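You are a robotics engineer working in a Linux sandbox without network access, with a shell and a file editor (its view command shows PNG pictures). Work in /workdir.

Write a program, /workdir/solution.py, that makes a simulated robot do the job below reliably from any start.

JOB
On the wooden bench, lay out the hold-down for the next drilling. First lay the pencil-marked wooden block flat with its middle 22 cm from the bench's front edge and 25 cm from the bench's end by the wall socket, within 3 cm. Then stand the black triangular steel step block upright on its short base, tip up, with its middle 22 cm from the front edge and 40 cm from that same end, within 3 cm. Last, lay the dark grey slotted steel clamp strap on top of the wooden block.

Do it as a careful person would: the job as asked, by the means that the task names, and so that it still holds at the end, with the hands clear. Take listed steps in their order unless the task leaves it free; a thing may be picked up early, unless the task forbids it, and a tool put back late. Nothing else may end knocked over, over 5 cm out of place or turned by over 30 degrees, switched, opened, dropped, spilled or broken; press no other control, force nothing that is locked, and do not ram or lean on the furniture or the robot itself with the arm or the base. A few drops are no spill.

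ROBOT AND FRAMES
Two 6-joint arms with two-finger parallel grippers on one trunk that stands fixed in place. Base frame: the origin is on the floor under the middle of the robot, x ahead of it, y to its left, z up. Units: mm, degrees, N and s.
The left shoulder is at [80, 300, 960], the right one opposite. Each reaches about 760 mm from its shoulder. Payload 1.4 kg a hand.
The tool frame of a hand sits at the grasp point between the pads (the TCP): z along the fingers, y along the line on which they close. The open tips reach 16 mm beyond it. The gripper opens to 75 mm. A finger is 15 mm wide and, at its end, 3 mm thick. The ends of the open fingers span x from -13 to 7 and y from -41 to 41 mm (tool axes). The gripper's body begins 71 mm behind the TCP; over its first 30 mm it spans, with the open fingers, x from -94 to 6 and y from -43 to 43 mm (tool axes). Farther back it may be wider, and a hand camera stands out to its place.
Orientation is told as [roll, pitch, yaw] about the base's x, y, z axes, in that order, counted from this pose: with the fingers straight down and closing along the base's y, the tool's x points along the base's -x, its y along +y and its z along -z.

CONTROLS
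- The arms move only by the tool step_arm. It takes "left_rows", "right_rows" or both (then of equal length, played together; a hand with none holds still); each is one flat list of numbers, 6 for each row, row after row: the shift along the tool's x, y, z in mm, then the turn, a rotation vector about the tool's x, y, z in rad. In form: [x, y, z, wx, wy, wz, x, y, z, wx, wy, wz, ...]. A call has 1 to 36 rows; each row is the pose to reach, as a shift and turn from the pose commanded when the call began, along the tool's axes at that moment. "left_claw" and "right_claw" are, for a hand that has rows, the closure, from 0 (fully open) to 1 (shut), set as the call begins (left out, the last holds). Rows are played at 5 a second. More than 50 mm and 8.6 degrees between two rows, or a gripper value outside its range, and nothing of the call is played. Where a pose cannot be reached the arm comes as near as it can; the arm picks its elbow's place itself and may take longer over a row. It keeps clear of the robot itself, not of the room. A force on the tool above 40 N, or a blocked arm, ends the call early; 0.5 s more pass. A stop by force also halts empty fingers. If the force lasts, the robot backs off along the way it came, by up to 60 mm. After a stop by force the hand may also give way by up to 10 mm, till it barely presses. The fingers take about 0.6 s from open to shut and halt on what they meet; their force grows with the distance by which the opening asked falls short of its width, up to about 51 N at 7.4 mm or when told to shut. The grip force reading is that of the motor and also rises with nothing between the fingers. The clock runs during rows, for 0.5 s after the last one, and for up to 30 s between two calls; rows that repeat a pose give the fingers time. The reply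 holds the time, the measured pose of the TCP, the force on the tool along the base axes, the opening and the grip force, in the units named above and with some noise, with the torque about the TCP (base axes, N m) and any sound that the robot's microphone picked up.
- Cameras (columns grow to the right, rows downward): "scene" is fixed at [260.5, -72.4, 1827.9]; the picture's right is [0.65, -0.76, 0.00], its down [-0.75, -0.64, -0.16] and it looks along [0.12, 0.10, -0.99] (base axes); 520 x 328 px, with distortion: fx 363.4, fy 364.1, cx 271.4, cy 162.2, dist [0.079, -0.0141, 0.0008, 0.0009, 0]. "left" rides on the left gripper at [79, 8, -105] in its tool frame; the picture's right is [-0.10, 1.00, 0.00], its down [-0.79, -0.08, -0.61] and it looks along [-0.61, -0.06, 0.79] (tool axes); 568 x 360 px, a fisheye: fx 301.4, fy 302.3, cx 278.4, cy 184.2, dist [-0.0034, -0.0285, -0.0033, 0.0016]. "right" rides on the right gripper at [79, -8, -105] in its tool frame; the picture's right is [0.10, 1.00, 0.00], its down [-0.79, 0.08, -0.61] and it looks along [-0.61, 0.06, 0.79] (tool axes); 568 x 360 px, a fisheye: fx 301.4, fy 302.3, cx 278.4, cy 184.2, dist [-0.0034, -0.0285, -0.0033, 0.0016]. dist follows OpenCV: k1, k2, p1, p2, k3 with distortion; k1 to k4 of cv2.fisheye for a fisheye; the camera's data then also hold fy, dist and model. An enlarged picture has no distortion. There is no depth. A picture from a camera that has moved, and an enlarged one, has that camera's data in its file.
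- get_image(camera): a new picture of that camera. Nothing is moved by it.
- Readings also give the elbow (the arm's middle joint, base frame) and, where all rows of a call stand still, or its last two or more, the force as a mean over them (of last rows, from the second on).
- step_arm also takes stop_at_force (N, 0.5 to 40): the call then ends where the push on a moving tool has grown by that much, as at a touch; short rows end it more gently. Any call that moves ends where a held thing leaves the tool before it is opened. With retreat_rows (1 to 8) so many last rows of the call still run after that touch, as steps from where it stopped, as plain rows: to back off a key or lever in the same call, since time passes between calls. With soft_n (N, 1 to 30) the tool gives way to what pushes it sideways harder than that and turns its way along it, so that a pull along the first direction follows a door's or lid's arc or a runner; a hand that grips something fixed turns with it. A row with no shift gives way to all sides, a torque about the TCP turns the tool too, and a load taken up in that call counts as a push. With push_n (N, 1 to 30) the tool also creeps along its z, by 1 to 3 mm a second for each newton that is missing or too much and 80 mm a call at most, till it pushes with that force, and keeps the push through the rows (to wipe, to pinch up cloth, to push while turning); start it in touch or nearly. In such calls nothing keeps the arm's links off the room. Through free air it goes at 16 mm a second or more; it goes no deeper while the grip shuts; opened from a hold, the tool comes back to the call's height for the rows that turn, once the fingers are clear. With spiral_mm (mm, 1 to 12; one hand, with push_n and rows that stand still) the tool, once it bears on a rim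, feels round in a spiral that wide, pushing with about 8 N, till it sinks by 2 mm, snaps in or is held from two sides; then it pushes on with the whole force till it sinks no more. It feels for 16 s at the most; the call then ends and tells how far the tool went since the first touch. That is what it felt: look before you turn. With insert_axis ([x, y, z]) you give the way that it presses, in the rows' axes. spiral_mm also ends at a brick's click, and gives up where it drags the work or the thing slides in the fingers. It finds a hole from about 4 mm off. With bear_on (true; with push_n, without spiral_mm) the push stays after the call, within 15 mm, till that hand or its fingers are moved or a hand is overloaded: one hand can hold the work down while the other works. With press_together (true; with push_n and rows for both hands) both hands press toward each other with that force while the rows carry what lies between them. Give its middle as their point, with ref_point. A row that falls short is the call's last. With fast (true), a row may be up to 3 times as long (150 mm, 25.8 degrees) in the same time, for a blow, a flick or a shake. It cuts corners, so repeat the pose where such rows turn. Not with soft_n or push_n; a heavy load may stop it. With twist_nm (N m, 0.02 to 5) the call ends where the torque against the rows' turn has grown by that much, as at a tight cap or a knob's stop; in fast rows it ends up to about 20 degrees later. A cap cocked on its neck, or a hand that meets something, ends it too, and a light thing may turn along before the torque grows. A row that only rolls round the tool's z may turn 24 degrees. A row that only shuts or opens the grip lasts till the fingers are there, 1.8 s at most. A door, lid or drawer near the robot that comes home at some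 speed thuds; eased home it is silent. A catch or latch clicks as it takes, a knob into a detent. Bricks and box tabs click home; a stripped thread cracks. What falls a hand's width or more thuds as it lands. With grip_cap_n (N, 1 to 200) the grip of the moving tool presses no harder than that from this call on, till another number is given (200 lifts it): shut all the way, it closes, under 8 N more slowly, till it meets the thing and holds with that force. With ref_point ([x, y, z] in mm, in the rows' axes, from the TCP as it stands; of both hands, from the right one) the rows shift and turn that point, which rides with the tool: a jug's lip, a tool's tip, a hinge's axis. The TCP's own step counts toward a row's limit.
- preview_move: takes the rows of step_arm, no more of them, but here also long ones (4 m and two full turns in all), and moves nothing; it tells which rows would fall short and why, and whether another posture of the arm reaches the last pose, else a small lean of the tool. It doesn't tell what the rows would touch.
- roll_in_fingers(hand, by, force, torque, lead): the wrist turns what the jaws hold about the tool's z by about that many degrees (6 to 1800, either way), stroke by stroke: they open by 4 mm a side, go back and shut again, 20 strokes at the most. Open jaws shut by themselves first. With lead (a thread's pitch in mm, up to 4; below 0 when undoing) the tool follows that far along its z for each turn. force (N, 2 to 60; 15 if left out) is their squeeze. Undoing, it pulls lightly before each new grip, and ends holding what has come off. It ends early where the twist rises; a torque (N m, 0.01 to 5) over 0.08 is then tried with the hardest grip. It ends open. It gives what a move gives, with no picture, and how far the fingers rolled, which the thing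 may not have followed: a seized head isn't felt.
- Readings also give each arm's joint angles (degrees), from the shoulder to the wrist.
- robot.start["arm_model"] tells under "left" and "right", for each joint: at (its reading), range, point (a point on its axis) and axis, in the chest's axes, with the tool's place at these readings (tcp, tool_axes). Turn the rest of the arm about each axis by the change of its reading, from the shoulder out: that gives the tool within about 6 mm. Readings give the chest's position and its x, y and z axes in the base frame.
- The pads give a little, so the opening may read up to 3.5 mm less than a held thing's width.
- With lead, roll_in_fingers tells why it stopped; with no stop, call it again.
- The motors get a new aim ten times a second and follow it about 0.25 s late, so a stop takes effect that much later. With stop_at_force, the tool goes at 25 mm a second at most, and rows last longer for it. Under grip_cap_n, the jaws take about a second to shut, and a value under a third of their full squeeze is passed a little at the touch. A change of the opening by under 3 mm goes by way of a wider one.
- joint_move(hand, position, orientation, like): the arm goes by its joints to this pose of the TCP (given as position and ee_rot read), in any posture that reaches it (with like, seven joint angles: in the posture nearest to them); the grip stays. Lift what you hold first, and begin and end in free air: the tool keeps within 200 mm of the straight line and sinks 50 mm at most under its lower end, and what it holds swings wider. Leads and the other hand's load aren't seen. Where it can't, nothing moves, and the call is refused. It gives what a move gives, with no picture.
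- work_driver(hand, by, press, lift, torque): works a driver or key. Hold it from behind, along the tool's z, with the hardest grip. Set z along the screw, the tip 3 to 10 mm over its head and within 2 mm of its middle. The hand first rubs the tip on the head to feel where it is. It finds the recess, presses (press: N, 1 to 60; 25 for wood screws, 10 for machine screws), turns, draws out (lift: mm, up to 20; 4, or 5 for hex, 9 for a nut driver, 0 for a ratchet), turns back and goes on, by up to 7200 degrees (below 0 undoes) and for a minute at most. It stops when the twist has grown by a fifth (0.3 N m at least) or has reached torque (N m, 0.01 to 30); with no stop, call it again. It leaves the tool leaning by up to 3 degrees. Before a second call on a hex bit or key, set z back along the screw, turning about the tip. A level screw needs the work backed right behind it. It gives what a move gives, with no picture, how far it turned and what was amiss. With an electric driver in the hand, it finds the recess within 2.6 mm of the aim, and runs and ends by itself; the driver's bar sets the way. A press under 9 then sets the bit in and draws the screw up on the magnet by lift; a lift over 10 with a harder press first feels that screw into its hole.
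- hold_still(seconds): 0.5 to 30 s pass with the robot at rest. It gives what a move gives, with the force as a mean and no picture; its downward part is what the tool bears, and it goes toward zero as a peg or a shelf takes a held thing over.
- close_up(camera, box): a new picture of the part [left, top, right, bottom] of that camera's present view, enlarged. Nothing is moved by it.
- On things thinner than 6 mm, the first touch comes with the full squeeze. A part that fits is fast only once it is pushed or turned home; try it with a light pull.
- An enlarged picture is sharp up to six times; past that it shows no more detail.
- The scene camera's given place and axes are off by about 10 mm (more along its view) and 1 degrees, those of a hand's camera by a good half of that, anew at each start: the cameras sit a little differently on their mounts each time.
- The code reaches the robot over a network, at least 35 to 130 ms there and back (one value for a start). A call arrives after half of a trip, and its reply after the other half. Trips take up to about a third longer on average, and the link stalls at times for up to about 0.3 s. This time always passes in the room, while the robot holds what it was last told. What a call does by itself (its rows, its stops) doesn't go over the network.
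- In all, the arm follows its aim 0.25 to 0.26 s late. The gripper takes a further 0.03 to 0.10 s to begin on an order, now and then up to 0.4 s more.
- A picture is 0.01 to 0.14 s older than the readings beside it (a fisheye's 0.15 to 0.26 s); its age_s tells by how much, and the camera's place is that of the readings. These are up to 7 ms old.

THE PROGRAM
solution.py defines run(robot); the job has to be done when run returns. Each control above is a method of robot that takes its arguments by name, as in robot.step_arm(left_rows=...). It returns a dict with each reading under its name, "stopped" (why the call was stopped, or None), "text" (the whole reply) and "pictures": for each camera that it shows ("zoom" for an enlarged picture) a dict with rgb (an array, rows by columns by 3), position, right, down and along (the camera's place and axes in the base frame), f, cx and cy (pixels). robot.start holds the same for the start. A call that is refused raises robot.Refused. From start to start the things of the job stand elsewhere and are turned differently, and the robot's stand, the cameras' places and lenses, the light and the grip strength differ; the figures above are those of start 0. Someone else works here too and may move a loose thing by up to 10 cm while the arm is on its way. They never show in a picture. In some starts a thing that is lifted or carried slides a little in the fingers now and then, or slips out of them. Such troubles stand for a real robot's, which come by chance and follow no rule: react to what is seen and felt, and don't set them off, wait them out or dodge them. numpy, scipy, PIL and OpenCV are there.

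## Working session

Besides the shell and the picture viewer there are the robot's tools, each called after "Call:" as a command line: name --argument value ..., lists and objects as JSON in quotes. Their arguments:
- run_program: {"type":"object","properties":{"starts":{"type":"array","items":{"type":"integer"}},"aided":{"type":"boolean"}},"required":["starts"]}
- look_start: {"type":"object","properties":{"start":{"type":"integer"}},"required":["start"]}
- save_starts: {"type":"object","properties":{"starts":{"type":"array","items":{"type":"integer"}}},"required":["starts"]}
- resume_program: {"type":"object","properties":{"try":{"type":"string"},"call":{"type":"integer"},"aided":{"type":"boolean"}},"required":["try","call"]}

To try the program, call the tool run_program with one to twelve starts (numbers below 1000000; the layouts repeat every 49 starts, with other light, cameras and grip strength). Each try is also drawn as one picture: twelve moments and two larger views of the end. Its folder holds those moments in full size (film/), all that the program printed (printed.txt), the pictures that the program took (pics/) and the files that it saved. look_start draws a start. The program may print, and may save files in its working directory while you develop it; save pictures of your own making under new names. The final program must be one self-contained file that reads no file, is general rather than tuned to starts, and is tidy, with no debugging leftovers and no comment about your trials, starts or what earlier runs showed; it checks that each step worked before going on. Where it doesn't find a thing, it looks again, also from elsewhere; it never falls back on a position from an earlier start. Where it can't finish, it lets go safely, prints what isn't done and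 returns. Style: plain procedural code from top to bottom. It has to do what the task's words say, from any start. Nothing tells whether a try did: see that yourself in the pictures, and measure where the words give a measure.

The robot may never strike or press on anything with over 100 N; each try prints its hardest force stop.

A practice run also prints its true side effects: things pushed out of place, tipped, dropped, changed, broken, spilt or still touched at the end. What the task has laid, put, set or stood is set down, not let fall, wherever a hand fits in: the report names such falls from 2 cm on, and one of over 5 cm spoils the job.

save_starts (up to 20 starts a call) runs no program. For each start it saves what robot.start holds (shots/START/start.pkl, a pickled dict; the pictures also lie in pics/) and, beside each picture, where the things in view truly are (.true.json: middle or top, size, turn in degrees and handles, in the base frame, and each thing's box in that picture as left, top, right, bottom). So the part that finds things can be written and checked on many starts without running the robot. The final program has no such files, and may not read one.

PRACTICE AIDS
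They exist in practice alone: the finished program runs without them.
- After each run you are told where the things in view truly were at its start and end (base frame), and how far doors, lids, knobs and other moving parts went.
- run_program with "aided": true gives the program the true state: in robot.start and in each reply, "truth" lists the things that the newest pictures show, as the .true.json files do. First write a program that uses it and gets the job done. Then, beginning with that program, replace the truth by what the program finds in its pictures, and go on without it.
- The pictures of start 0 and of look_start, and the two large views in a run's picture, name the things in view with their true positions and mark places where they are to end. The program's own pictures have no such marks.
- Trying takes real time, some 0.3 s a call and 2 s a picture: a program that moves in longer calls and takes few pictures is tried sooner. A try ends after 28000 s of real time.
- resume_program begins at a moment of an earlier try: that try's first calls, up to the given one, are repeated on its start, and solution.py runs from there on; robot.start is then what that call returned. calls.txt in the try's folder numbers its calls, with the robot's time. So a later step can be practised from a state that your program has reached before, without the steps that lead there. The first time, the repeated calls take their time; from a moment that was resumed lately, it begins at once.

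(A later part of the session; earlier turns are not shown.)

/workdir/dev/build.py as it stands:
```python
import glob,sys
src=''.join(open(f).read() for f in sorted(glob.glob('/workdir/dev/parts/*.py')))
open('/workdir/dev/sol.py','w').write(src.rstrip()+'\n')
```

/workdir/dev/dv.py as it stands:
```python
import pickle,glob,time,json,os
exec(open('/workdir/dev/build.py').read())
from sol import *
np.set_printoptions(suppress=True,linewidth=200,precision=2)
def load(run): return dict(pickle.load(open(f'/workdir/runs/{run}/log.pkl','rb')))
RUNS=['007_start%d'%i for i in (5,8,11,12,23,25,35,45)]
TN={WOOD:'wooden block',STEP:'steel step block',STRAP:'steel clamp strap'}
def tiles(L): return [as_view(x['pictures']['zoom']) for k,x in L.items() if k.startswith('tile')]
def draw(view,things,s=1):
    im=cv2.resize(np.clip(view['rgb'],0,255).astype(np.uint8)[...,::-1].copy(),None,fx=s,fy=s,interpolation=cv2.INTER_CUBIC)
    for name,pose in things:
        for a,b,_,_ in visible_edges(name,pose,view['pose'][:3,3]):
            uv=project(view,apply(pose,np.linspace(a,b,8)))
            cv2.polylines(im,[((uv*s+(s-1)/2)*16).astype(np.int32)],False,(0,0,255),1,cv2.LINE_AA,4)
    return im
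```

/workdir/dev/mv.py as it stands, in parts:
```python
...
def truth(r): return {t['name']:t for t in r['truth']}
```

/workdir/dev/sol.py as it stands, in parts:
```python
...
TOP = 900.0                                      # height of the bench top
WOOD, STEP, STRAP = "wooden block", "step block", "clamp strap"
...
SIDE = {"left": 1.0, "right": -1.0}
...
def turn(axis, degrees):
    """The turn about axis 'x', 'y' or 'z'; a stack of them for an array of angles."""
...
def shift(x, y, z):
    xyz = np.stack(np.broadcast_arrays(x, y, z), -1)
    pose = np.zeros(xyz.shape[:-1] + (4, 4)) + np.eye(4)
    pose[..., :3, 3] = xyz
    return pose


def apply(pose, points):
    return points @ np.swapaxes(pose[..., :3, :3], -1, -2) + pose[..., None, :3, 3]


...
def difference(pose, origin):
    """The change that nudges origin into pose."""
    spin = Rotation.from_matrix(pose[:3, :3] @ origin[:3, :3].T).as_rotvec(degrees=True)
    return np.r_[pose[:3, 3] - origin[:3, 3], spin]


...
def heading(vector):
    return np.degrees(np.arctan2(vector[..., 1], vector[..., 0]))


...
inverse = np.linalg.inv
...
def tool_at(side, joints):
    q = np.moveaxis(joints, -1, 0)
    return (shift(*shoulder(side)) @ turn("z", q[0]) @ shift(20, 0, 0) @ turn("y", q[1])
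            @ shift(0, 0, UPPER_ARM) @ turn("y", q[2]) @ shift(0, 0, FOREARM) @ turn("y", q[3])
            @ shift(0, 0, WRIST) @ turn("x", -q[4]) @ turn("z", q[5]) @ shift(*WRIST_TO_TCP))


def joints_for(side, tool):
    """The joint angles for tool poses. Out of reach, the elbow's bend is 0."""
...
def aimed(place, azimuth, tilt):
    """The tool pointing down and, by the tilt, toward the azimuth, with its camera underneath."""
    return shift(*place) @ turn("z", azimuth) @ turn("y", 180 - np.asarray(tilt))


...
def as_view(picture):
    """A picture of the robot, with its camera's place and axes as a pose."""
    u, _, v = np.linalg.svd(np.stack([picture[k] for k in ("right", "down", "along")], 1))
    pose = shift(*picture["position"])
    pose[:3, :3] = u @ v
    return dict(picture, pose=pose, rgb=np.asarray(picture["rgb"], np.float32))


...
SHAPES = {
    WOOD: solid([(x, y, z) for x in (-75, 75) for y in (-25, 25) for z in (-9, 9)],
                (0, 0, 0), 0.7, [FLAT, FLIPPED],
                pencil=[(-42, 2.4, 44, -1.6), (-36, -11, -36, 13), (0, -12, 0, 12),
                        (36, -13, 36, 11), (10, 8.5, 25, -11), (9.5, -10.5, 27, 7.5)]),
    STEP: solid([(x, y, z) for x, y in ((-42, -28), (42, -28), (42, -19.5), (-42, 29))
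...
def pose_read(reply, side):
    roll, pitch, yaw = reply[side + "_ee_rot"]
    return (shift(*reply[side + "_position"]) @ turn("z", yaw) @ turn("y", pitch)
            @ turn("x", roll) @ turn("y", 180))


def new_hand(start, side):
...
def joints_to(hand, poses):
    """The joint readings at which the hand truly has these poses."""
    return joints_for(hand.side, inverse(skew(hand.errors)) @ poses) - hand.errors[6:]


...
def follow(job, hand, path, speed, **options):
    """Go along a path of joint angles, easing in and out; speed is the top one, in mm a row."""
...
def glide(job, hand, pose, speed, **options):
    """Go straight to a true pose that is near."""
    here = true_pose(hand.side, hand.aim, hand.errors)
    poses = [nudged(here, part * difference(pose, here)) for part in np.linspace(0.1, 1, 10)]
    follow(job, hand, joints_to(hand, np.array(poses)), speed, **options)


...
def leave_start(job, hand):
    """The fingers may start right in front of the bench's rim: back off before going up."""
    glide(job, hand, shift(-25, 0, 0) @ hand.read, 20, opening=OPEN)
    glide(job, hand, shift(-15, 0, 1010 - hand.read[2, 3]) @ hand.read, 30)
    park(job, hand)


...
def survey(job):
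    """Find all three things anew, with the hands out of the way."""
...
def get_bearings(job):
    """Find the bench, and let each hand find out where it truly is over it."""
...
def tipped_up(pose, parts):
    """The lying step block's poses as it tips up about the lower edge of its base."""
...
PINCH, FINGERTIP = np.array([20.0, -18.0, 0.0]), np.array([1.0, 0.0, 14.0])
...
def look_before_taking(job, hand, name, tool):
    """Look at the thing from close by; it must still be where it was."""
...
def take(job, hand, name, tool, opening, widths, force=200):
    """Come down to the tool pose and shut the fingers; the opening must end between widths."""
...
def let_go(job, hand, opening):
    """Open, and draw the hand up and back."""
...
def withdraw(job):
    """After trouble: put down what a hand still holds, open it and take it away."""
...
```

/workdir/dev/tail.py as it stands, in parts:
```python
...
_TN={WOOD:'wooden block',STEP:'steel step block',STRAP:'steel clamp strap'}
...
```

View /workdir/runs/011_start0/film.png

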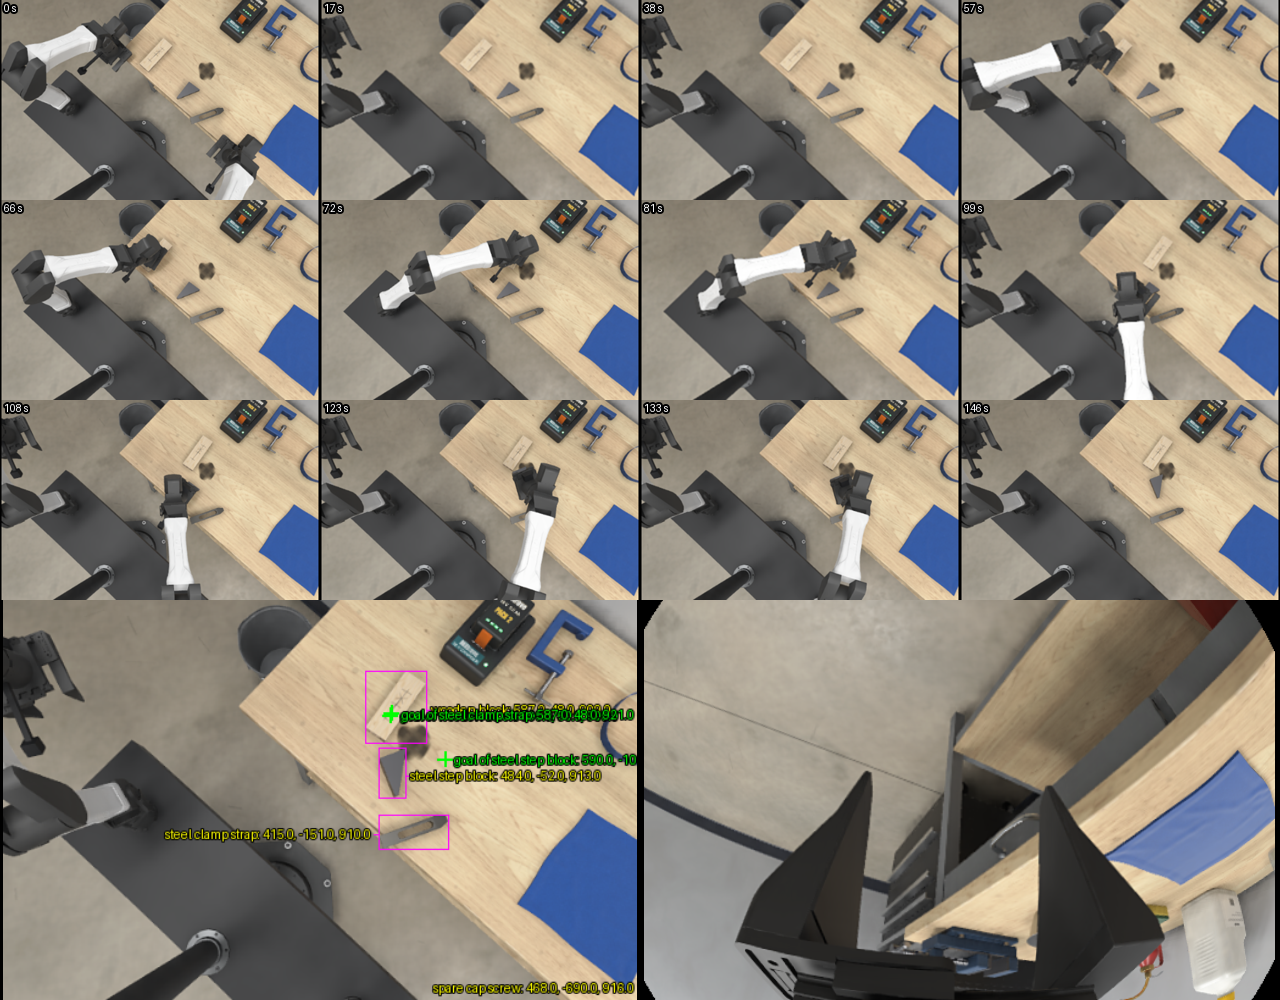

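```bash
cd /workdir/dev; cat > t_log.py <<'E'
from dv import *
import sys
L=pickle.load(open(f'/workdir/runs/{sys.argv[1]}/log.pkl','rb'))
for i in map(int,sys.argv[2:]):
    n,k,r=L[i]; print(i,n,{a:b for a,b in k.items() if 'rows' not in a}); print(r['text'][:1500]); print()
E
python t_log.py 011_start0 69 70; python - <<'E'
from dv import *
L=pickle.load(open(f'/workdir/runs/011_start0/log.pkl','rb'))
for i in range(54,74):
    n,k,r=L[i]
    if n=='step_arm': print(i,r['right_joint angles'],r['right_wrist_force'],r['text'][:0], len(r['text']))
E
ls /workdir/runs; sed -n 1,80p mv.py | head -120
```

```text
69 step_arm {'grip_cap_n': 200, 'right_claw': 0.2666666666666667}
t: 134.1
left_position: [141.6, 480.9, 1018.0]
left_ee_rot: [-0.2, -8.9, 66.0]
left_wrist_force: [-0.1, -1.5, 0.4]
left_mean force: [0.11, -0.57, -0.26]
left_wrist_torque: [0.07, -0.01, 0.0]
left_grip_width: 75.1
left_grasp_force: 0.1
left_joint angles: [-66.0, -13.9, 0.0, 107.1, 77.8, 89.8, 0.0]
left_elbow: [42.0, 260.2, 1215.9]
right_position: [458.9, -76.4, 921.8]
right_ee_rot: [3.7, -28.8, 61.5]
right_wrist_force: [-2.6, -0.9, -0.7]
right_mean force: [-2.67, -0.96, -1.1]
right_wrist_torque: [-0.01, -0.03, 0.0]
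right_grip_width: 54.5
right_grasp_force: 0.1
right_joint angles: [25.1, 29.9, 0.0, 81.1, 47.3, 70.3, -33.5]
right_elbow: [197.0, -236.2, 1189.0]
right hand out of reach, approached as far as the arm can: row 1 (row 1: the arm can't take that pose from this posture; short by 0.0 mm and 4.0 degrees)
right joints allow a turn about the tool's z of: [160.0, -80.0]
chest position: [-0.1, 0.1, 959.8]
chest axes: [[1.0, 0.0, 0.0], [0.0, 1.0, 0.0], [0.0, 0.0, 1.0]]

70 step_arm {}
t: 135.8
left_position: [141.6, 480.9, 1018.0]
left_ee_rot: [-0.2, -8.9, 66.0]
left_wrist_force: [0.4, -0.7, 0.4]
left_wrist_torque: [-0.01, 0.02, 0.03]
left_grip_width: 75.1
left_grasp_force: 0.0
left_joint angles: [-65.9, -13.9, 0.0, 107.1, 77.8, 89.8, 0.0]
left_elbow: [42.0, 260.2, 1215.9]
right_position: [455.2, -85.2, 955.6]
right_ee_rot: [5.0, -25.3, 60.5]
right_wrist_force: [-1.8, -0.8, -0.9]
right_wrist_torque: [0.04, 0.0, -0.02]
right_grip_width: 54.5
right_grasp_force: 0.0
right_joint angles: [24.7, 31.3, 0.0, 70.4, 60.3, 71.4, -34.0]
right_elbow: [203.0, -234.0, 1186.0]
right joints allow a turn about the tool's z of: [160.0, -80.0]
chest position: [-0.1, 0.1, 959.8]
chest axes: [[1.0, 0.0, 0.0], [0.0, 1.0, 0.0], [0.0, 0.0, 1.0]]

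54 [43.3, 22.2, 0.0, 94.5, 37.5, 111.2, 33.5] [0.3, 0.4, 1.3]  748
55 [43.4, 22.1, 0.0, 94.6, 37.5, 111.4, 33.7] [0.2, -0.3, 2.3]  826
57 [43.1, 22.5, 0.0, 92.7, 40.8, 110.7, 33.5] [-3.6, -3.5, -5.7]  759
58 [37.8, 35.1, 0.0, 61.3, 57.4, 108.4, 28.4] [-6.8, -3.6, -8.2]  759
59 [37.7, 36.1, 0.0, 57.1, 60.6, 108.4, 28.9] [0.6, 0.3, -5.0]  757
60 [25.2, 28.8, 0.0, 68.8, 57.9, 70.1, -32.9] [-5.9, -2.3, -7.7]  761
61 [25.0, 29.4, 0.0, 67.8, 57.3, 69.5, -33.5] [-6.3, -2.8, -8.0]  761
63 [25.0, 29.1, 0.0, 72.2, 53.5, 69.4, -33.5] [4.9, 0.7, -2.5]  760
64 [25.0, 29.3, 0.0, 76.9, 52.8, 70.1, -33.5] [0.8, 0.4, -1.7]  759
65 [25.1, 29.3, 0.0, 78.4, 51.3, 70.1, -33.5] [0.8, 0.4, -3.5]  755
66 [25.1, 29.9, 0.0, 79.9, 49.7, 70.2, -33.4] [-2.5, -0.4, -3.2]  757
67 [25.1, 29.8, 0.0, 81.2, 47.0, 70.2, -33.5] [1.1, 0.8, -1.8]  752
69 [25.1, 29.9, 0.0, 81.1, 47.3, 70.3, -33.5] [-2.6, -0.9, -0.7]  982
70 [24.7, 31.3, 0.0, 70.4, 60.3, 71.4, -34.0] [-1.8, -0.8, -0.9]  750
71 [22.4, 29.3, 0.0, 65.1, 69.0, 70.3, -36.2] [-7.1, -1.2, -4.4]  754
72 [-61.6, -14.8, 0.0, 98.8, 85.1, 94.6, 4.1] [0.1, 0.3, 1.2]  751
73 [-61.9, -14.0, 0.0, 98.9, 85.2, 94.5, 4.1] [-0.3, 0.3, 0.2]  755
002_start1
005_start0
006_start11
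006_start12
006_start2
006_start23
006_start25
006_start27
006_start29
006_start35
006_start37
006_start45
006_start5
006_start8
007_start11
007_start12
007_start23
007_start25
007_start35
007_start45
007_start5
007_start8
008_start0
009_start0
010_start0
011_start0
import numpy as np,pickle
from kin import *
def pose(r,h): return np.array(r[h+'_position'],float),rot_from_rpy(r[h+'_ee_rot'])
def rows(p0,R0_,way,step=40,turn=7):
    out=[];pa,Ra=p0,R0_
    for p,R in way:
        p=np.asarray(p,float)
        rv=Rot.from_matrix(Ra.T@R).as_rotvec()
        n=int(max(1,np.ceil(np.linalg.norm(p-pa)/step),np.ceil(np.degrees(np.linalg.norm(rv))/turn)))
        for k in range(1,n+1):
            pk=pa+(p-pa)*k/n;Rk=Ra@Rot.from_rotvec(rv*k/n).as_matrix()
            out+=list(R0_.T@(pk-p0))+list(Rot.from_matrix(R0_.T@Rk).as_rotvec())
        pa,Ra=p,R
    return [float(v) for v in out]
class B:
    def __init__(s,robot):
        s.robot=robot;s.r=robot.start;s.cmd={h:pose(s.r,h) for h in SIDE};s.log=[]
    def go(s,h,way,claw=None,step=40,turn=7,**kw):
        a={h+'_rows':rows(*s.cmd[h],way,step,turn)}
        if claw is not None:a[h+'_claw']=claw
        s.r=s.robot.step_arm(**a,**kw)
        s.cmd[h]=(np.asarray(way[-1][0],float),way[-1][1])
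        p,R=pose(s.r,h)
        s.log.append(('mv%d'%len(s.log),dict(hand=h,cmd=s.cmd[h],r={k:v for k,v in s.r.items() if k.startswith(h)})))
        print(h,'t',s.r['t'],'cmd',s.cmd[h][0].round(1),'err',(p-s.cmd[h][0]).round(1),np.degrees(Rot.from_matrix(R@s.cmd[h][1].T).as_rotvec()).round(1),'F',s.r[h+'_wrist_force'],'w',s.r[h+'_grip_width'],s.r[h+'_grasp_force'],s.r['stopped'],list(s.r.get('pictures',{})))
        return s.r
    def keep(s,name,r):
        s.log.append((name,r));return r
    def save(s):
        pickle.dump(s.log,open('log.pkl','wb'))
    def jgo(s,h,p,R,claw=None):
        qa=ik(h,*s.cmd[h])[0];qb,sl=ik(h,np.array(p,float),R)
        if not ok(qb,sl): print('UNREACH',h,p,qb.round(),sl); return None
        n=int(abs(qb-qa).max()/5)+1
        way=[fk(h,qa+(qb-qa)*k/n) for k in range(1,n+1)]
        for i in range(0,n,14): s.go(h,way[i:i+14],claw,step=48,turn=8.4)
        return s.r
    def park(s,h):
        s.jgo(h,(60+200*np.cos(1.15),SIDE[h]*(300+200*np.sin(1.15)),1020),tool(SIDE[h]*66,10))
def truth(r): return {t['name']:t for t in r['truth']}
```

```bash
cd /workdir/dev; python - <<'E'
from dv import *
L=pickle.load(open(f'/workdir/runs/011_start0/log.pkl','rb'))
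C={};cs={}
for i,(n,k,r) in enumerate(L):
    if n=='joint_move':
        ro,pi,ya=k['orientation'];C[k['hand']]=shift(*k['position'])@turn('z',ya)@turn('y',pi)@turn('x',ro)@turn('y',180)
    if n=='step_arm':
        s='left' if 'left_rows' in k else 'right'
        if s not in C: continue
        row=np.array(k[s+'_rows']).reshape(-1,6)[-1];S=shift(*row[:3]);S[:3,:3]=Rotation.from_rotvec(row[3:]).as_matrix()
        C[s]=C[s]@S;cs[i]=(C[s].copy(),pose_read(r,s))
        print(i,s,difference(cs[i][1],cs[i][0]),joints_for(s,cs[i][1])-joints_for(s,cs[i][0]),[l for l in r['text'].split('\n') if not l.startswith(('left_','right_','chest','t:')) and 'allow' not in l])
T=cs[73][1]@inverse(cs[73][0])
print('true cmd at 69 vs read',difference(T@cs[69][0],cs[69][1]),'vs believed cmd',difference(T@cs[69][0],cs[69][0]))
print(np.array(L[69][1]['right_rows']).reshape(-1,6))
E
cat /workdir/runs/010_start0/printed.txt | head -60; cat /workdir/runs/010_start0/out.txt 2>/dev/null | head
```

```text
17 left [-3.36  1.72  0.68  0.04  0.41  0.12] [ 0.11 -0.48  0.41  0.46 -0.09 -0.05] []
20 left [ 1.1   0.47  1.87  0.56 -0.22 -0.04] [-0.24 -0.28 -0.24 -0.08  0.06 -0.2 ] []
21 right [-2.71 -1.81  0.96  0.03  0.53 -0.16] [-0.21 -0.15 -0.15  0.8   0.19  0.04] []
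24 right [-0.11 -0.67  2.17 -0.71 -0.39 -0.04] [-0.16 -0.52 -0.14 -0.14  0.09 -0.11] []
25 left [-2.47  1.49  0.08  0.12  0.12 -0.2 ] [ 0.06 -0.52  0.49  0.12 -0.06  0.27] []
28 left [-0.05 -2.    3.52 -0.43 -0.18 -0.16] [-0.13 -0.26 -0.44  0.4  -0.29 -0.17] []
29 left [-0.42 -0.13  3.55 -0.01 -0.29  0.02] [-0.09 -0.47 -0.17  0.37  0.14 -0.04] []
30 left [ 1.36 -0.37  4.56 -0.1  -0.49 -0.04] [-0.01 -0.39 -0.41  0.29  0.06  0.08] []
31 left [ 1.16 -0.37  3.06 -0.09 -0.39  0.06] [-0.02 -0.24 -0.28  0.13  0.09 -0.04] []
33 left [ -4.18   1.43 -11.51   0.41   1.98  -0.36] [ 0.19  1.08  0.58  0.27 -0.59  0.25] []
34 left [-2.06  1.91 -1.66 -0.11  0.9  -0.34] [ 0.27 -0.17  0.34  0.44 -0.8   0.25] []
36 left [-3.35  1.86 -7.14  0.54  1.51 -0.16] [ 0.1   0.67 -0.21  1.09 -0.4   0.06] []
37 left [ 0.2   0.53  7.27 -0.23 -0.38 -0.09] [ 0.07 -0.66 -0.29  0.44 -0.09  0.15] []
39 left [ 0.2   0.13  7.37 -0.3  -0.49 -0.16] [ 0.04 -0.77 -0.06  0.19 -0.11  0.18] []
40 left [  0.22   0.82 -12.33   0.4    1.44  -0.15] [ 0.24  1.5  -0.47  0.35 -0.55  0.12] []
41 left [  0.37   0.64 -10.54   0.63   1.03  -0.25] [ 0.13  0.89  0.47 -0.3  -0.23  0.33] []
42 left [ 1.37  0.95  1.67  0.85 -0.3  -0.04] [-0.29 -0.44 -0.08 -0.38  0.11 -0.24] []
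49 right [-0.68 -1.12  3.41  0.5  -0.23  0.09] [-0.13 -0.78  0.35 -0.14  0.24 -0.16] []
52 right [-1.42  2.   -2.16 -0.07  0.57 -0.03] [ 0.21  0.56 -0.46  0.5   0.21  0.4 ] []
53 right [-0.25  0.63  6.46  0.48 -0.39 -0.12] [ 0.07 -0.63 -0.46  0.55 -0.01  0.22] []
54 right [-0.02  1.1   5.78  0.49 -0.47 -0.  ] [ 0.11 -0.67 -0.23  0.26 -0.02  0.12] []
55 right [-0.22  0.8   5.58  0.33 -0.59 -0.21] [ 0.19 -0.66 -0.17  0.29 -0.32  0.31] []
57 right [-13.03  -6.79 -17.01  -1.88   3.52   0.15] [0.13 0.76 1.58 1.68 0.93 0.46] []
58 right [-16.68  -6.39 -26.74  -2.82   5.48   0.46] [0.2  1.17 2.08 2.92 1.1  0.34] []
59 right [-16.39  -4.26 -25.45  -2.31   5.83   1.07] [0.11 1.33 1.5  3.21 1.97 0.01] []
60 right [-15.08 -10.99 -25.35  -4.13   5.08  -1.37] [ 0.26  0.95  2.23  2.91 -2.17  0.76] []
61 right [-15.97 -11.96 -26.81  -4.29   5.65  -1.26] [ 0.15  1.2   1.84  3.69 -2.01  0.55] []
63 right [-14.6  -11.22 -30.98  -4.45   6.01  -1.09] [ 0.15  2.2   1.17  3.81 -1.92  0.39] []
64 right [-14.24  -9.45 -18.14  -2.99   4.36  -0.4 ] [ 0.02  1.06  1.13  3.01 -0.96  0.04] []
65 right [-14.78  -9.17 -16.83  -2.98   4.34  -0.39] [ 0.09  0.99  0.95  3.21 -0.98  0.1 ] []
66 right [-14.87  -9.67 -18.18  -3.25   4.58  -0.4 ] [ 0.09  1.35  0.64  3.51 -1.12  0.05] []
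67 right [ -9.76  -7.32 -11.71  -2.48   2.93  -0.38] [ 0.08  0.86  0.3   2.53 -1.11  0.02] []
69 right [-10.56  -7.52 -12.01  -2.62   3.1   -0.33] [ 0.12  0.89  0.28  2.75 -1.15 -0.01] ["right hand out of reach, approached as far as the arm can: row 1 (row 1: the arm can't take that pose from this posture; short by 0.0 mm and 4.0 degrees)"]
70 right [-1.26  2.04 -0.84 -2.4   3.26 -0.34] [ 0.67  3.92 -6.57  6.37 -1.13  0.7 ] []
71 right [ 2.18  2.8  -5.12 -2.98  3.8  -0.38] [ 0.81  5.66 -8.12  6.85 -1.65  0.75] []
72 right [ 3.87  5.65 36.27 -3.2   2.38  0.03] [ 4.55 -0.21 -8.34  6.89 -4.29  3.84] []
73 right [ 2.88  5.73 36.27 -3.14  2.42 -0.32] [ 4.22 -0.39 -8.2   6.99 -4.23  3.91] []
true cmd at 69 vs read [11.4   5.87 11.97 -0.53 -0.68  0.05] vs believed cmd [ 0.84 -1.65 -0.04 -3.14  2.42 -0.32]
[[ 0.  0.  0. -0.  0. -0.]
 [ 0.  0.  0. -0.  0. -0.]
 [ 0.  0.  0. -0.  0. -0.]
 [ 0.  0.  0. -0.  0. -0.]
 [ 0.  0.  0. -0.  0. -0.]]
left t 1.6 cmd [ 265.9  300.3 1010. ] err [-1.2  1.3 -3.8] [0.2 0.4 0.1] F [-1.0, -1.1, -3.6] w 75.1 0.1 None []
left t 4.9 cmd [ 141.7  482.6 1020. ] err [-0.2  0.7  1. ] [-0.1  0.2  0.2] F [1.5, 2.4, 1.9] w 75.1 0.0 None []
right t 6.5 cmd [ 263.3 -301.9 1010. ] err [-1.1 -0.2 -2.8] [-0.1  0.9  0. ] F [0.1, -0.8, -3.8] w 75.1 0.0 None []
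right t 9.9 cmd [ 141.7 -482.6 1020. ] err [ 0.1 -0.2  1.2] [ 0.1  0.4 -0.2] F [1.6, -1.7, 1.8] w 75.1 0.0 None []
right t 13.3 cmd [ 328.7 -295.  1033.1] err [-1.5  0.2 -2.9] [0.3 0.6 0.2] F [-1.7, -0.4, -3.4] w 75.1 0.1 None []
right t 14.7 cmd [ 330. -200. 1040.] err [-4.6 -1.3 -2.2] [-0.1  0.8  0.5] F [-2.5, -1.9, -3.3] w 75.1 0.2 None []
right t 17.1 cmd [394.2 -19.4 988. ] err [-2.6 -2.4  1. ] [-0.1  0.3  0.3] F [-3.8, -6.8, -2.8] w 75.1 0.3 None []
right t 19.4 cmd [394.2 -19.4 904. ] err [ 1.   1.5 11.6] [ 0.4 -0.7  0.1] F [-0.8, 1.4, 6.1] w 75.1 0.2 None []
right t 21.0 cmd [394.2 -19.4 908. ] err [-0.3 -2.8  6.2] [-0.9 -0.5  0.1] F [-1.8, -2.2, 2.9] w 17.1 50.9 None []
shut {'centre': [429.0, -38.0, 913.0], 'yaw': 118.0, 'tilt': 90, 'foot_top_z': [900.0, 925.0]}
```

```bash
cd /workdir/runs; ls 010_start0 009_start0 008_start0; cat 010_start0/printed.txt; cat 009_start0/printed.txt | cut -c1-170; ls ../dev; tail -40 010_start0/solution.py 2>/dev/null
```

```text
008_start0:
calls.txt
film
film.png
log.pkl
out.txt
pics
printed.txt
solution.py

009_start0:
calls.txt
film
film.png
log.pkl
out.txt
pics
printed.txt
solution.py

010_start0:
calls.txt
film
film.png
log.pkl
out.txt
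pics
printed.txt
solution.py
__pycache__
build.py
dv.py
kin.py
mk.sh
mock0.py
mv.py
parts
reg.pkl
reg.py
reg2.py
shape.py
sol.py
t_bench.py
t_corr.py
t_find.py
t_fing.py
t_fing2.py
t_log.py
t_mount.py
t_plan.py
t_reg.py
t_sag.py
t_scale.py
t_v.py
tail.py
tools_show.py
vis.py
    b.keep('start',robot.start)
    T=truth(robot.start)
    for h,s in SIDE.items():
        p=b.cmd[h][0]
        b.go(h,[(p+[-25,0,0],R0),((p[0]-40,p[1],1010),R0)])
        b.park(h)
    def see(tag,h,name):
        r=b.keep(tag,robot.get_image(camera=h))
        t=truth(r).get(name)
        print(tag,t and {k:t[k] for k in t if k not in('name','box','size')})
    h='right';N='steel step block'
    S=np.array(T[N]['centre']);yaw=T[N]['yaw']
    com=S+rz(yaw)@[-10,-8.5,0]
    az=yaw+180-15
    R=tool(az,42);w=rz(az)[:,0]
    P=com-w*44;P[2]=918
    b.jgo(h,(330,-200,1040),tool(10,30))
    b.jgo(h,P+[0,0,70],R)
    b.go(h,[(P+[0,0,20],R),(P+[0,0,-14],R)],step=10)
    b.go(h,[(P+[0,0,-10],R)]*5,claw=1)
    see('shut',h,N)
    for k,(dw,dz) in enumerate([(20,40),(50,75),(70,105),(70,125)]):
        b.go(h,[(P+w*dw+[0,0,dz],R)],step=10)
        see('lift%d'%k,h,N)
    Q=P+w*70+[0,0,125]
    b.go(h,[(Q,R)]*6,claw=1,grip_cap_n=25)
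    see('cap25',h,N)
    b.go(h,[(Q,R)]*6,claw=1,grip_cap_n=15)
    see('cap15',h,N)
    b.go(h,[(Q,R)]*6,claw=1,grip_cap_n=200)
    R=tool(35,60);G=np.array([570,-115,1060.])
    b.go(h,[(G,R)],step=20,turn=4)
    see('far',h,N)
    for dz in (-20,-40,-60,-80,-100):
        b.go(h,[(G+[0,0,dz],R)],step=10);see('dn%d'%dz,h,N)
    b.go(h,[(G+[0,0,dz],R)]*5,claw=0)
    see('open',h,N)
    b.go(h,[(G+[-20,-10,0],R)])
    see('end','scene',N)
    b.save()
```

```bash
cd /workdir/runs; cat 010_start0/out.txt | cut -c1-190; echo; cat 009_start0/out.txt | cut -c1-190;  tail -36 009_start0/solution.py | head -24
```

```text
left t 1.6 cmd [ 265.9  300.3 1010. ] err [-1.2  1.3 -3.8] [0.2 0.4 0.1] F [-1.0, -1.1, -3.6] w 75.1 0.1 None []
left t 4.9 cmd [ 141.7  482.6 1020. ] err [-0.2  0.7  1. ] [-0.1  0.2  0.2] F [1.5, 2.4, 1.9] w 75.1 0.0 None []
right t 6.5 cmd [ 263.3 -301.9 1010. ] err [-1.1 -0.2 -2.8] [-0.1  0.9  0. ] F [0.1, -0.8, -3.8] w 75.1 0.0 None []
right t 9.9 cmd [ 141.7 -482.6 1020. ] err [ 0.1 -0.2  1.2] [ 0.1  0.4 -0.2] F [1.6, -1.7, 1.8] w 75.1 0.0 None []
right t 13.3 cmd [ 328.7 -295.  1033.1] err [-1.5  0.2 -2.9] [0.3 0.6 0.2] F [-1.7, -0.4, -3.4] w 75.1 0.1 None []
right t 14.7 cmd [ 330. -200. 1040.] err [-4.6 -1.3 -2.2] [-0.1  0.8  0.5] F [-2.5, -1.9, -3.3] w 75.1 0.2 None []
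right t 17.1 cmd [394.2 -19.4 988. ] err [-2.6 -2.4  1. ] [-0.1  0.3  0.3] F [-3.8, -6.8, -2.8] w 75.1 0.3 None []
right t 19.4 cmd [394.2 -19.4 904. ] err [ 1.   1.5 11.6] [ 0.4 -0.7  0.1] F [-0.8, 1.4, 6.1] w 75.1 0.2 None []
right t 21.0 cmd [394.2 -19.4 908. ] err [-0.3 -2.8  6.2] [-0.9 -0.5  0.1] F [-1.8, -2.2, 2.9] w 17.1 50.9 None []
shut {'centre': [429.0, -38.0, 913.0], 'yaw': 118.0, 'tilt': 90, 'foot_top_z': [900.0, 925.0]}
right t 22.9 cmd [413.8 -23.2 958. ] err [ -9.8  -1.7 -12.7] [-0.8  2.6  0.7] F [-3.4, -4.0, -5.3] w 16.7 51.2 None []
lift0 {'centre': [436.0, -41.0, 930.0], 'yaw': 167.0, 'tilt': 67, 'foot_top_z': [900.0, 960.0]}
right t 24.5 cmd [443.3 -29.  993. ] err [ -9.2  -3.4 -15.1] [-1.1  3.   0.5] F [-5.7, -5.6, -6.2] w 16.6 51.2 None []
lift1 {'centre': [456.0, -49.0, 944.0], 'yaw': 170.0, 'tilt': 26, 'foot_top_z': [900.0, 989.0]}
right t 25.9 cmd [ 462.9  -32.8 1023. ] err [-12.4  -1.9 -22.2] [-1.6  4.3  0.4] F [-5.4, -4.3, -8.2] w 14.0 51.1 None []
lift2 {'centre': [460.0, -50.0, 958.0], 'yaw': 171.0, 'tilt': 2, 'foot_top_z': [915.0, 1001.0]}
right t 27.0 cmd [ 462.9  -32.8 1043. ] err [-12.   -1.7 -22.9] [-1.8  4.6  0.5] F [-9.0, -8.8, -11.3] w 14.0 50.4 None []
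lift3 {'centre': [461.0, -51.0, 977.0], 'yaw': 171.0, 'tilt': 2, 'foot_top_z': [934.0, 1020.0]}
right t 28.8 cmd [ 462.9  -32.8 1043. ] err [-11.   -1.1 -22.2] [-1.8  4.7  0.5] F [-4.6, -4.4, -8.3] w 14.2 25.9 None []
cap25 {'centre': [456.0, -49.0, 976.0], 'yaw': 170.0, 'tilt': 11, 'foot_top_z': [932.0, 1020.0]}
right t 30.1 cmd [ 462.9  -32.8 1043. ] err [ -6.9   0.5 -16.1] [-1.1  2.9  0.2] F [-1.8, -0.2, -0.2] w 0.0 8.2 stopped in row 4 (right hand): the held thing left the tool; the commanded pos
cap15 {'centre': [433.0, 21.0, 928.0], 'yaw': -151.0, 'tilt': 90, 'foot_top_z': [900.0, 956.0]}
right t 31.9 cmd [ 462.9  -32.8 1043. ] err [ -6.8   0.5 -16.2] [-1.1  2.9  0.2] F [-0.8, -2.1, -0.2] w 0.0 7.5 None []
right t 35.1 cmd [ 570. -115. 1060.] err [ -7.7   1.4 -22. ] [-1.2  3.2 -0.3] F [2.8, 0.8, 1.3] w 0.0 7.8 None []
far {'centre': [433.0, 21.0, 928.0], 'yaw': -151.0, 'tilt': 90, 'foot_top_z': [900.0, 956.0]}
right t 36.1 cmd [ 570. -115. 1040.] err [ -7.1   2.2 -18. ] [-1.   2.8 -0. ] F [1.0, 0.3, 0.7] w 0.0 7.6 None []
dn-20 {'centre': [433.0, 21.0, 928.0], 'yaw': -151.0, 'tilt': 90, 'foot_top_z': [900.0, 956.0]}
right t 37.1 cmd [ 570. -115. 1020.] err [ -8.1   1.6 -15.2] [-0.9  2.6 -0. ] F [0.8, -0.2, 3.2] w 0.0 8.1 None []
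dn-40 {'centre': [433.0, 21.0, 928.0], 'yaw': -151.0, 'tilt': 90, 'foot_top_z': [900.0, 956.0]}
right t 38.2 cmd [ 570. -115. 1000.] err [ -8.2   1.2 -15. ] [-0.9  2.6 -0. ] F [4.0, 1.6, 3.0] w 0.0 7.8 None []
dn-60 {'centre': [433.0, 21.0, 928.0], 'yaw': -151.0, 'tilt': 90, 'foot_top_z': [900.0, 956.0]}
right t 39.2 cmd [ 570. -115.  980.] err [ -9.5   1.2 -15.5] [-0.9  2.6 -0. ] F [1.9, 0.0, 2.3] w 0.0 8.0 None []
dn-80 {'centre': [433.0, 21.0, 928.0], 'yaw': -151.0, 'tilt': 90, 'foot_top_z': [900.0, 956.0]}
right t 40.2 cmd [ 570. -115.  960.] err [-10.3   1.4 -15.5] [-0.9  2.6  0.1] F [0.6, -0.1, 4.4] w 0.0 8.0 None []
dn-100 {'centre': [433.0, 21.0, 928.0], 'yaw': -151.0, 'tilt': 90, 'foot_top_z': [900.0, 956.0]}
right t 42.3 cmd [ 570. -115.  960.] err [-11.    1.2 -18.3] [-1.   2.7  0.3] F [0.2, -0.2, 0.2] w 74.5 0.0 None []
open {'centre': [433.0, 21.0, 928.0], 'yaw': -151.0, 'tilt': 90, 'foot_top_z': [900.0, 956.0]}
right t 43.5 cmd [ 550. -125. 1060.] err [ -3.3   2.4 -28.9] [-1.3  3.7 -0. ] F [-2.1, -0.3, -3.9] w 74.5 0.0 None []
end {'centre': [433.0, 21.0, 928.0], 'yaw': -151.0, 'tilt': 90, 'foot_top_z': [900.0, 956.0]}

left t 1.6 cmd [ 265.9  300.3 1010. ] err [-1.2  1.7 -3.4] [0.2 0.4 0.1] F [-1.1, -0.7, -2.9] w 75.1 0.1 None []
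left t 4.9 cmd [ 141.7  482.6 1020. ] err [-0.1  0.9  1.2] [-0.1  0.1  0. ] F [1.6, 2.1, 1.3] w 75.1 0.0 None []
right t 6.5 cmd [ 263.3 -301.9 1010. ] err [-1.3 -0.2 -2.8] [-0.1  0.9  0. ] F [0.2, -0.2, -3.1] w 75.1 0.0 None []
right t 9.9 cmd [ 141.7 -482.6 1020. ] err [ 0.5 -0.3  1.2] [0.1 0.5 0.1] F [2.2, -1.0, 2.4] w 75.1 0.1 None []
left t 13.3 cmd [ 328.7  295.  1033.1] err [-2.4  0.1 -3. ] [-0.1  0.8 -0.2] F [-0.3, 0.9, -0.7] w 75.1 0.0 None []
left t 14.6 cmd [ 330.  200. 1040.] err [-4.1  1.8 -2. ] [0.1 0.8 0.2] F [0.2, -0.4, 0.4] w 75.1 0.1 None []
left t 16.7 cmd [411.9 -22.9 988. ] err [-3.2  2.7 -1.5] [ 0.3  0.4 -0.5] F [-5.6, 7.2, -3.9] w 75.1 0.0 None []
left t 19.1 cmd [411.9 -22.9 904. ] err [ 0.9 -0.7  9.3] [-0.4 -0.3 -0.2] F [2.5, -4.2, 4.2] w 75.1 0.0 None []
left t 20.6 cmd [411.9 -22.9 908. ] err [1.7 4.4 4.5] [ 0.9 -0.7  0.3] F [-1.3, 1.2, 0.1] w 30.2 50.4 None []
shut {'centre': [428.0, -37.0, 913.0], 'yaw': -127.0, 'tilt': 90, 'foot_top_z': [900.0, 925.0]}
left t 22.7 cmd [411.9 -22.9 978. ] err [-10.9  10.5 -30.8] [ 4.2  4.5 -0.5] F [1.9, -1.0, -7.0] w 30.1 49.8 None []
lift {'centre': [415.0, -32.0, 939.0], 'yaw': 165.0, 'tilt': 55, 'foot_top_z': [900.0, 977.0]}
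left t 25.3 cmd [411.9 -22.9 978. ] err [-10.8  10.4 -30.7] [ 4.2  4.5 -0.5] F [0.2, 1.0, -6.5] w 30.1 49.2 None []
wait {'centre': [415.0, -32.0, 939.0], 'yaw': 165.0, 'tilt': 55, 'foot_top_z': [900.0, 978.0]}
[41. 21. -0. 81. 43. 97. 49.] 87.07604648049357
left t 27.5 cmd [412.  -26.5 997.3] err [-14.6  12.7 -35.5] [ 5.5  5.3 -0.4] F [0.2, -1.4, -5.0] w 27.2 50.5 None []
rot1 {'centre': [412.0, -35.0, 951.0], 'yaw': -169.0, 'tilt': 28, 'foot_top_z': [902.0, 1001.0]}
[35. 21. -0. 83. 43. 80. 69.] 91.63890089418271
left t 29.1 cmd [ 414.4  -28.7 1003.2] err [-11.   13.  -35.1] [5.8 4.7 0.1] F [5.1, -4.7, -3.4] w 27.2 50.2 None []
rot2 {'centre': [420.0, -34.0, 957.0], 'yaw': -150.0, 'tilt': 28, 'foot_top_z': [907.0, 1008.0]}
[29. 22. -0. 87. 40. 64. 90.] 102.43432514259842
left t 30.7 cmd [ 419.4  -28.6 1008.8] err [ -7.9  12.9 -35.9] [6.3 4.2 0.9] F [5.5, -3.0, -2.9] w 27.2 50.5 None []
rot3 {'centre': [427.0, -30.0, 960.0], 'yaw': -132.0, 'tilt': 35, 'foot_top_z': [908.0, 1011.0]}
[ 25.  23.  -0.  93.  34.  49. 112.] 118.92513432588186
left t 32.4 cmd [ 426.4  -26.  1012.3] err [ -5.1  10.  -31.9] [6.5 3.3 1.4] F [3.2, -0.9, -3.7] w 27.2 49.9 None []
rot4 {'centre': [433.0, -28.0, 965.0], 'yaw': -111.0, 'tilt': 46, 'foot_top_z': [921.0, 1009.0]}
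left t 33.4 cmd [426.4 -26.  992.3] err [ -5.  10. -30.] [6.3 3.4 1.6] F [0.0, 0.1, -1.7] w 27.2 50.7 None []
dn-20 {'centre': [434.0, -28.0, 947.0], 'yaw': -111.0, 'tilt': 47, 'foot_top_z': [903.0, 991.0]}
left t 34.2 cmd [426.4 -26.  982.3] err [ -4.3   8.8 -23.9] [5.5 2.6 1.6] F [0.6, -0.5, -1.7] w 27.2 50.5 None []
dn-30 {'centre': [435.0, -29.0, 944.0], 'yaw': -112.0, 'tilt': 47, 'foot_top_z': [900.0, 988.0]}
left t 35.1 cmd [426.4 -26.  972.3] err [ -4.2   6.6 -15.1] [4.1 1.9 1.2] F [0.3, 1.8, 1.8] w 27.2 49.6 None []
dn-40 {'centre': [435.0, -31.0, 944.0], 'yaw': -114.0, 'tilt': 49, 'foot_top_z': [900.0, 988.0]}
left t 35.9 cmd [426.4 -26.  962.3] err [-2.8  4.4 -6.4] [2.7 1.2 0.9] F [-0.3, 1.2, 1.3] w 27.2 50.4 None []
dn-50 {'centre': [437.0, -34.0, 944.0], 'yaw': -115.0, 'tilt': 50, 'foot_top_z': [900.0, 987.0]}
left t 36.8 cmd [426.4 -26.  952.3] err [-2.2  2.8  2.4] [1.  0.7 0.3] F [3.5, 0.0, 1.0] w 27.2 49.9 None []
dn-60 {'centre': [437.0, -36.0, 943.0], 'yaw': -117.0, 'tilt': 52, 'foot_top_z': [900.0, 986.0]}
left t 39.6 cmd [426.4 -26.  952.3] err [-1.9  3.5  2.3] [1.  0.7 0.4] F [0.5, -0.5, -0.4] w 74.9 0.0 None []
open {'centre': [460.0, -31.0, 913.0], 'yaw': -89.0, 'tilt': 90, 'foot_top_z': [900.0, 925.0]}
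left t 40.9 cmd [ 426.4  -26.  1052.3] err [ 1.8  1.7 -7.9] [0.6 0.4 0.3] F [4.0, -1.3, 0.0] w 74.9 0.0 None []
end {'centre': [460.0, -31.0, 913.0], 'yaw': -89.0, 'tilt': 90, 'foot_top_z': [900.0, 925.0]}
    h='left'
    S=np.array(T['steel step block']['centre']);yaw=T['steel step block']['yaw']
    com=S+rz(yaw)@[-10,-8.5,0]
    az=yaw+180-15
    R=tool(az,42);w=rz(az)[:,0]
    P=com-w*26;P[2]=918
    b.jgo(h,(330,200,1040),tool(-10,30))
    b.jgo(h,P+[0,0,70],R)
    N='steel step block'
    b.go(h,[(P+[0,0,20],R),(P+[0,0,-14],R)],step=10)
    b.go(h,[(P+[0,0,-10],R)]*5,claw=1)
    see('shut',h,N)
    b.go(h,[(P+[0,0,60],R)],step=10)
    see('lift',h,N)
    b.go(h,[(P+[0,0,60],R)]*10)
    see('wait',h,N)
    C=P+w*20+[0,0,75]
    from scipy.spatial.transform import Rotation as Rot
    Rb=rz(yaw+180)
    def about(a,sw=0):
        D=rz(sw)@Rb@ry(a)@Rb.T
        return C+D@(-w*20),D@R
    qa=ik(h,*b.cmd[h])[0];qb=ik(h,*about(90,78))[0]
    for k in range(1,5):
```

View /workdir/runs/010_start0/film.png

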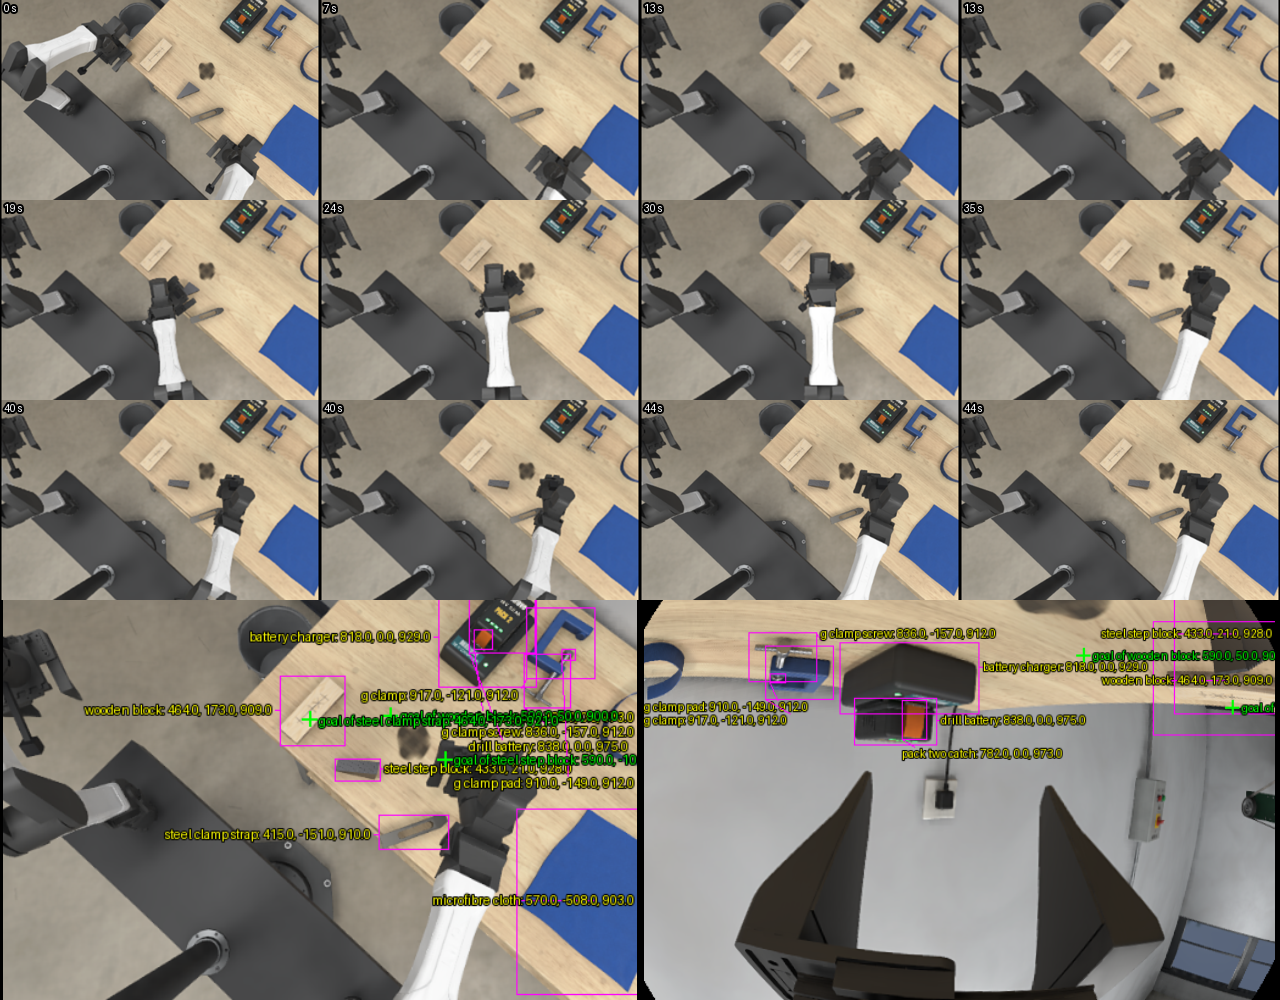

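```bash
cd /workdir/dev; cat > exp1.py <<'E'

def rebase(hand):
    hand.commanded = hand.read @ inverse(tool_at(hand.side, hand.aim)) @ hand.commanded
    hand.command_known = False
def ppath(pose, px, slant, tilt, tilt2, zt):
    y=-28+(8.5+(42-px)*48.5/84)/2
    pinch = apply(pose, np.array([[px,y,0.]]))[0]
    own = apply(inverse(pose), np.r_[pinch[:2], TOP+zt][None])
    tips = apply(tipped_up(pose, np.linspace(0, 1, 10)), own)[:, 0]
    d=apply(pose,np.array([[0,0,0],[-np.cos(np.radians(slant)),np.sin(np.radians(slant)),0.]]))
    return aimed(tips.T, heading(d[1]-d[0]), np.linspace(tilt,tilt2,10)) @ shift(*-FINGERTIP)
def _run(robot):
    job = SimpleNamespace(
        robot=robot, hands={side: new_hand(robot.start, side) for side in SIDE},
        scene=as_view(robot.start["pictures"]["scene"]), scene_lift=0.0,
        bench=None, grain=None, free_radius=None, places={}, moves=dict.fromkeys(SHAPES, 0))
    for hand in job.hands.values():
        leave_start(job, hand)
    get_bearings(job)
    hand=job.hands['right']
    def T():
        _S.truth.pop(_TN[STEP],0);robot.get_image(camera=hand.side);t=_S.truth.get(_TN[STEP])
        return f"t{t['tilt']}/z{t['foot_top_z'][0]-900:.0f}/w{hand.width}" if t else '?'
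    for v in VARIANTS:
        try:
            px,slant,tilt,tilt2,zt,force=v
            if job.places[STEP][2,0]>0.5: print('stands');break
            look_before_taking(job,hand,STEP,ppath(job.places[STEP],*v[:5])[0])
            tools=ppath(job.places[STEP],*v[:5])
            take(job,hand,STEP,tools[0],55,(5,35),force)
            hand.load_point=FINGERTIP;out=[T()]
            follow(job, hand, joints_to(hand, tools[:3]), 5, load=2.6);out.append(T())
            follow(job, hand, joints_to(hand, tools[3:6]), 8, load=3);out.append(T())
            follow(job, hand, joints_to(hand, tools[6:8]), 8, load=3);out.append(T())
            follow(job, hand, joints_to(hand, tools[8:]), 8, load=3);out.append(T())
            glide(job,hand,shift(0,0,15)@tools[-1],6,load=5.3);out.append(T())
            glide(job,hand,shift(0,0,-3)@tools[-1],6,load=2);out.append(T())
            follow(job, hand, joints_to(hand, tools[::-1]), 8, load=1);out.append(T())
            print('VARIANT',v,' '.join(out))
            hand.holds=None
            let_go(job,hand,55);rebase(hand)
        except Trouble as e:
            print('TROUBLE',v,e);withdraw(job)
        survey(job)
VARIANTS=[(30,15,45,45,9,200),(30,15,45,20,9,200),(24,15,45,45,9,200),(30,0,45,45,9,200),(30,15,35,35,9,200),(30,15,45,45,9,30),(30,0,45,45,9,25),(30,15,20,20,9,200)]
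E
cat sol.py tail.py exp1.py > ../solution.py
```

```text
(no output)
```

Call:
run_program --starts '[0]' --aided true

```text
start 0: the program ran to its end; ended at 289 s after 198 calls; force stops 0; side effects: none; picture: runs/012_start0/film.png
truly, at the start (base frame, mm): wooden block middle [464.0, 173.0, 909.0], turned 0.0 degrees; side bench top top [693.0, -450.0, 900.0], turned -90.0 degrees; steel step block middle [428.0, -37.0, 913.0], turned -176.0 degrees; steel clamp strap middle [415.0, -151.0, 910.0], turned -118.0 degrees; left side bench drawer middle [566.0, -121.0, 778.0], slid to 0.0 (shut 0.0, open 415.0); microfibre cloth middle [570.0, -508.0, 903.0], its own corners [[451.0, -642.0, 903.0], [694.0, -629.0, 904.0], [684.0, -383.0, 903.0], [440.0, -395.0, 904.0]], 100% lying open; spare cap screw middle [468.0, -690.0, 916.0], turned 0.0 degrees
truly, at the end (base frame, mm): wooden block middle [464.0, 173.0, 909.0], turned 0.0 degrees; side bench top top [693.0, -450.0, 900.0], turned -90.0 degrees; steel step block middle [449.0, -45.0, 913.0], turned 153.0 degrees; steel clamp strap middle [415.0, -151.0, 910.0], turned -118.0 degrees; spare cap screw middle [468.0, -690.0, 916.0], turned 0.0 degrees
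truly, parts that move: left side bench drawer slides from 0 (shut) to 415 (open) mm: 0 at the start, 0 to 0 on the way, 0 at the end; pack two catch turns from 0 (shut) to 9 (open) degrees: -0 at the start, -0 to -0 on the way, -0 at the end; g clamp screw turns from 5000 (shut) to 0 (open) degrees: -0 at the start, -0 to -0 on the way, -0 at the end; g clamp pad slides from -25 (shut) to 42 (open) mm: -0 at the start, -0 to -0 on the way, -0 at the end
```

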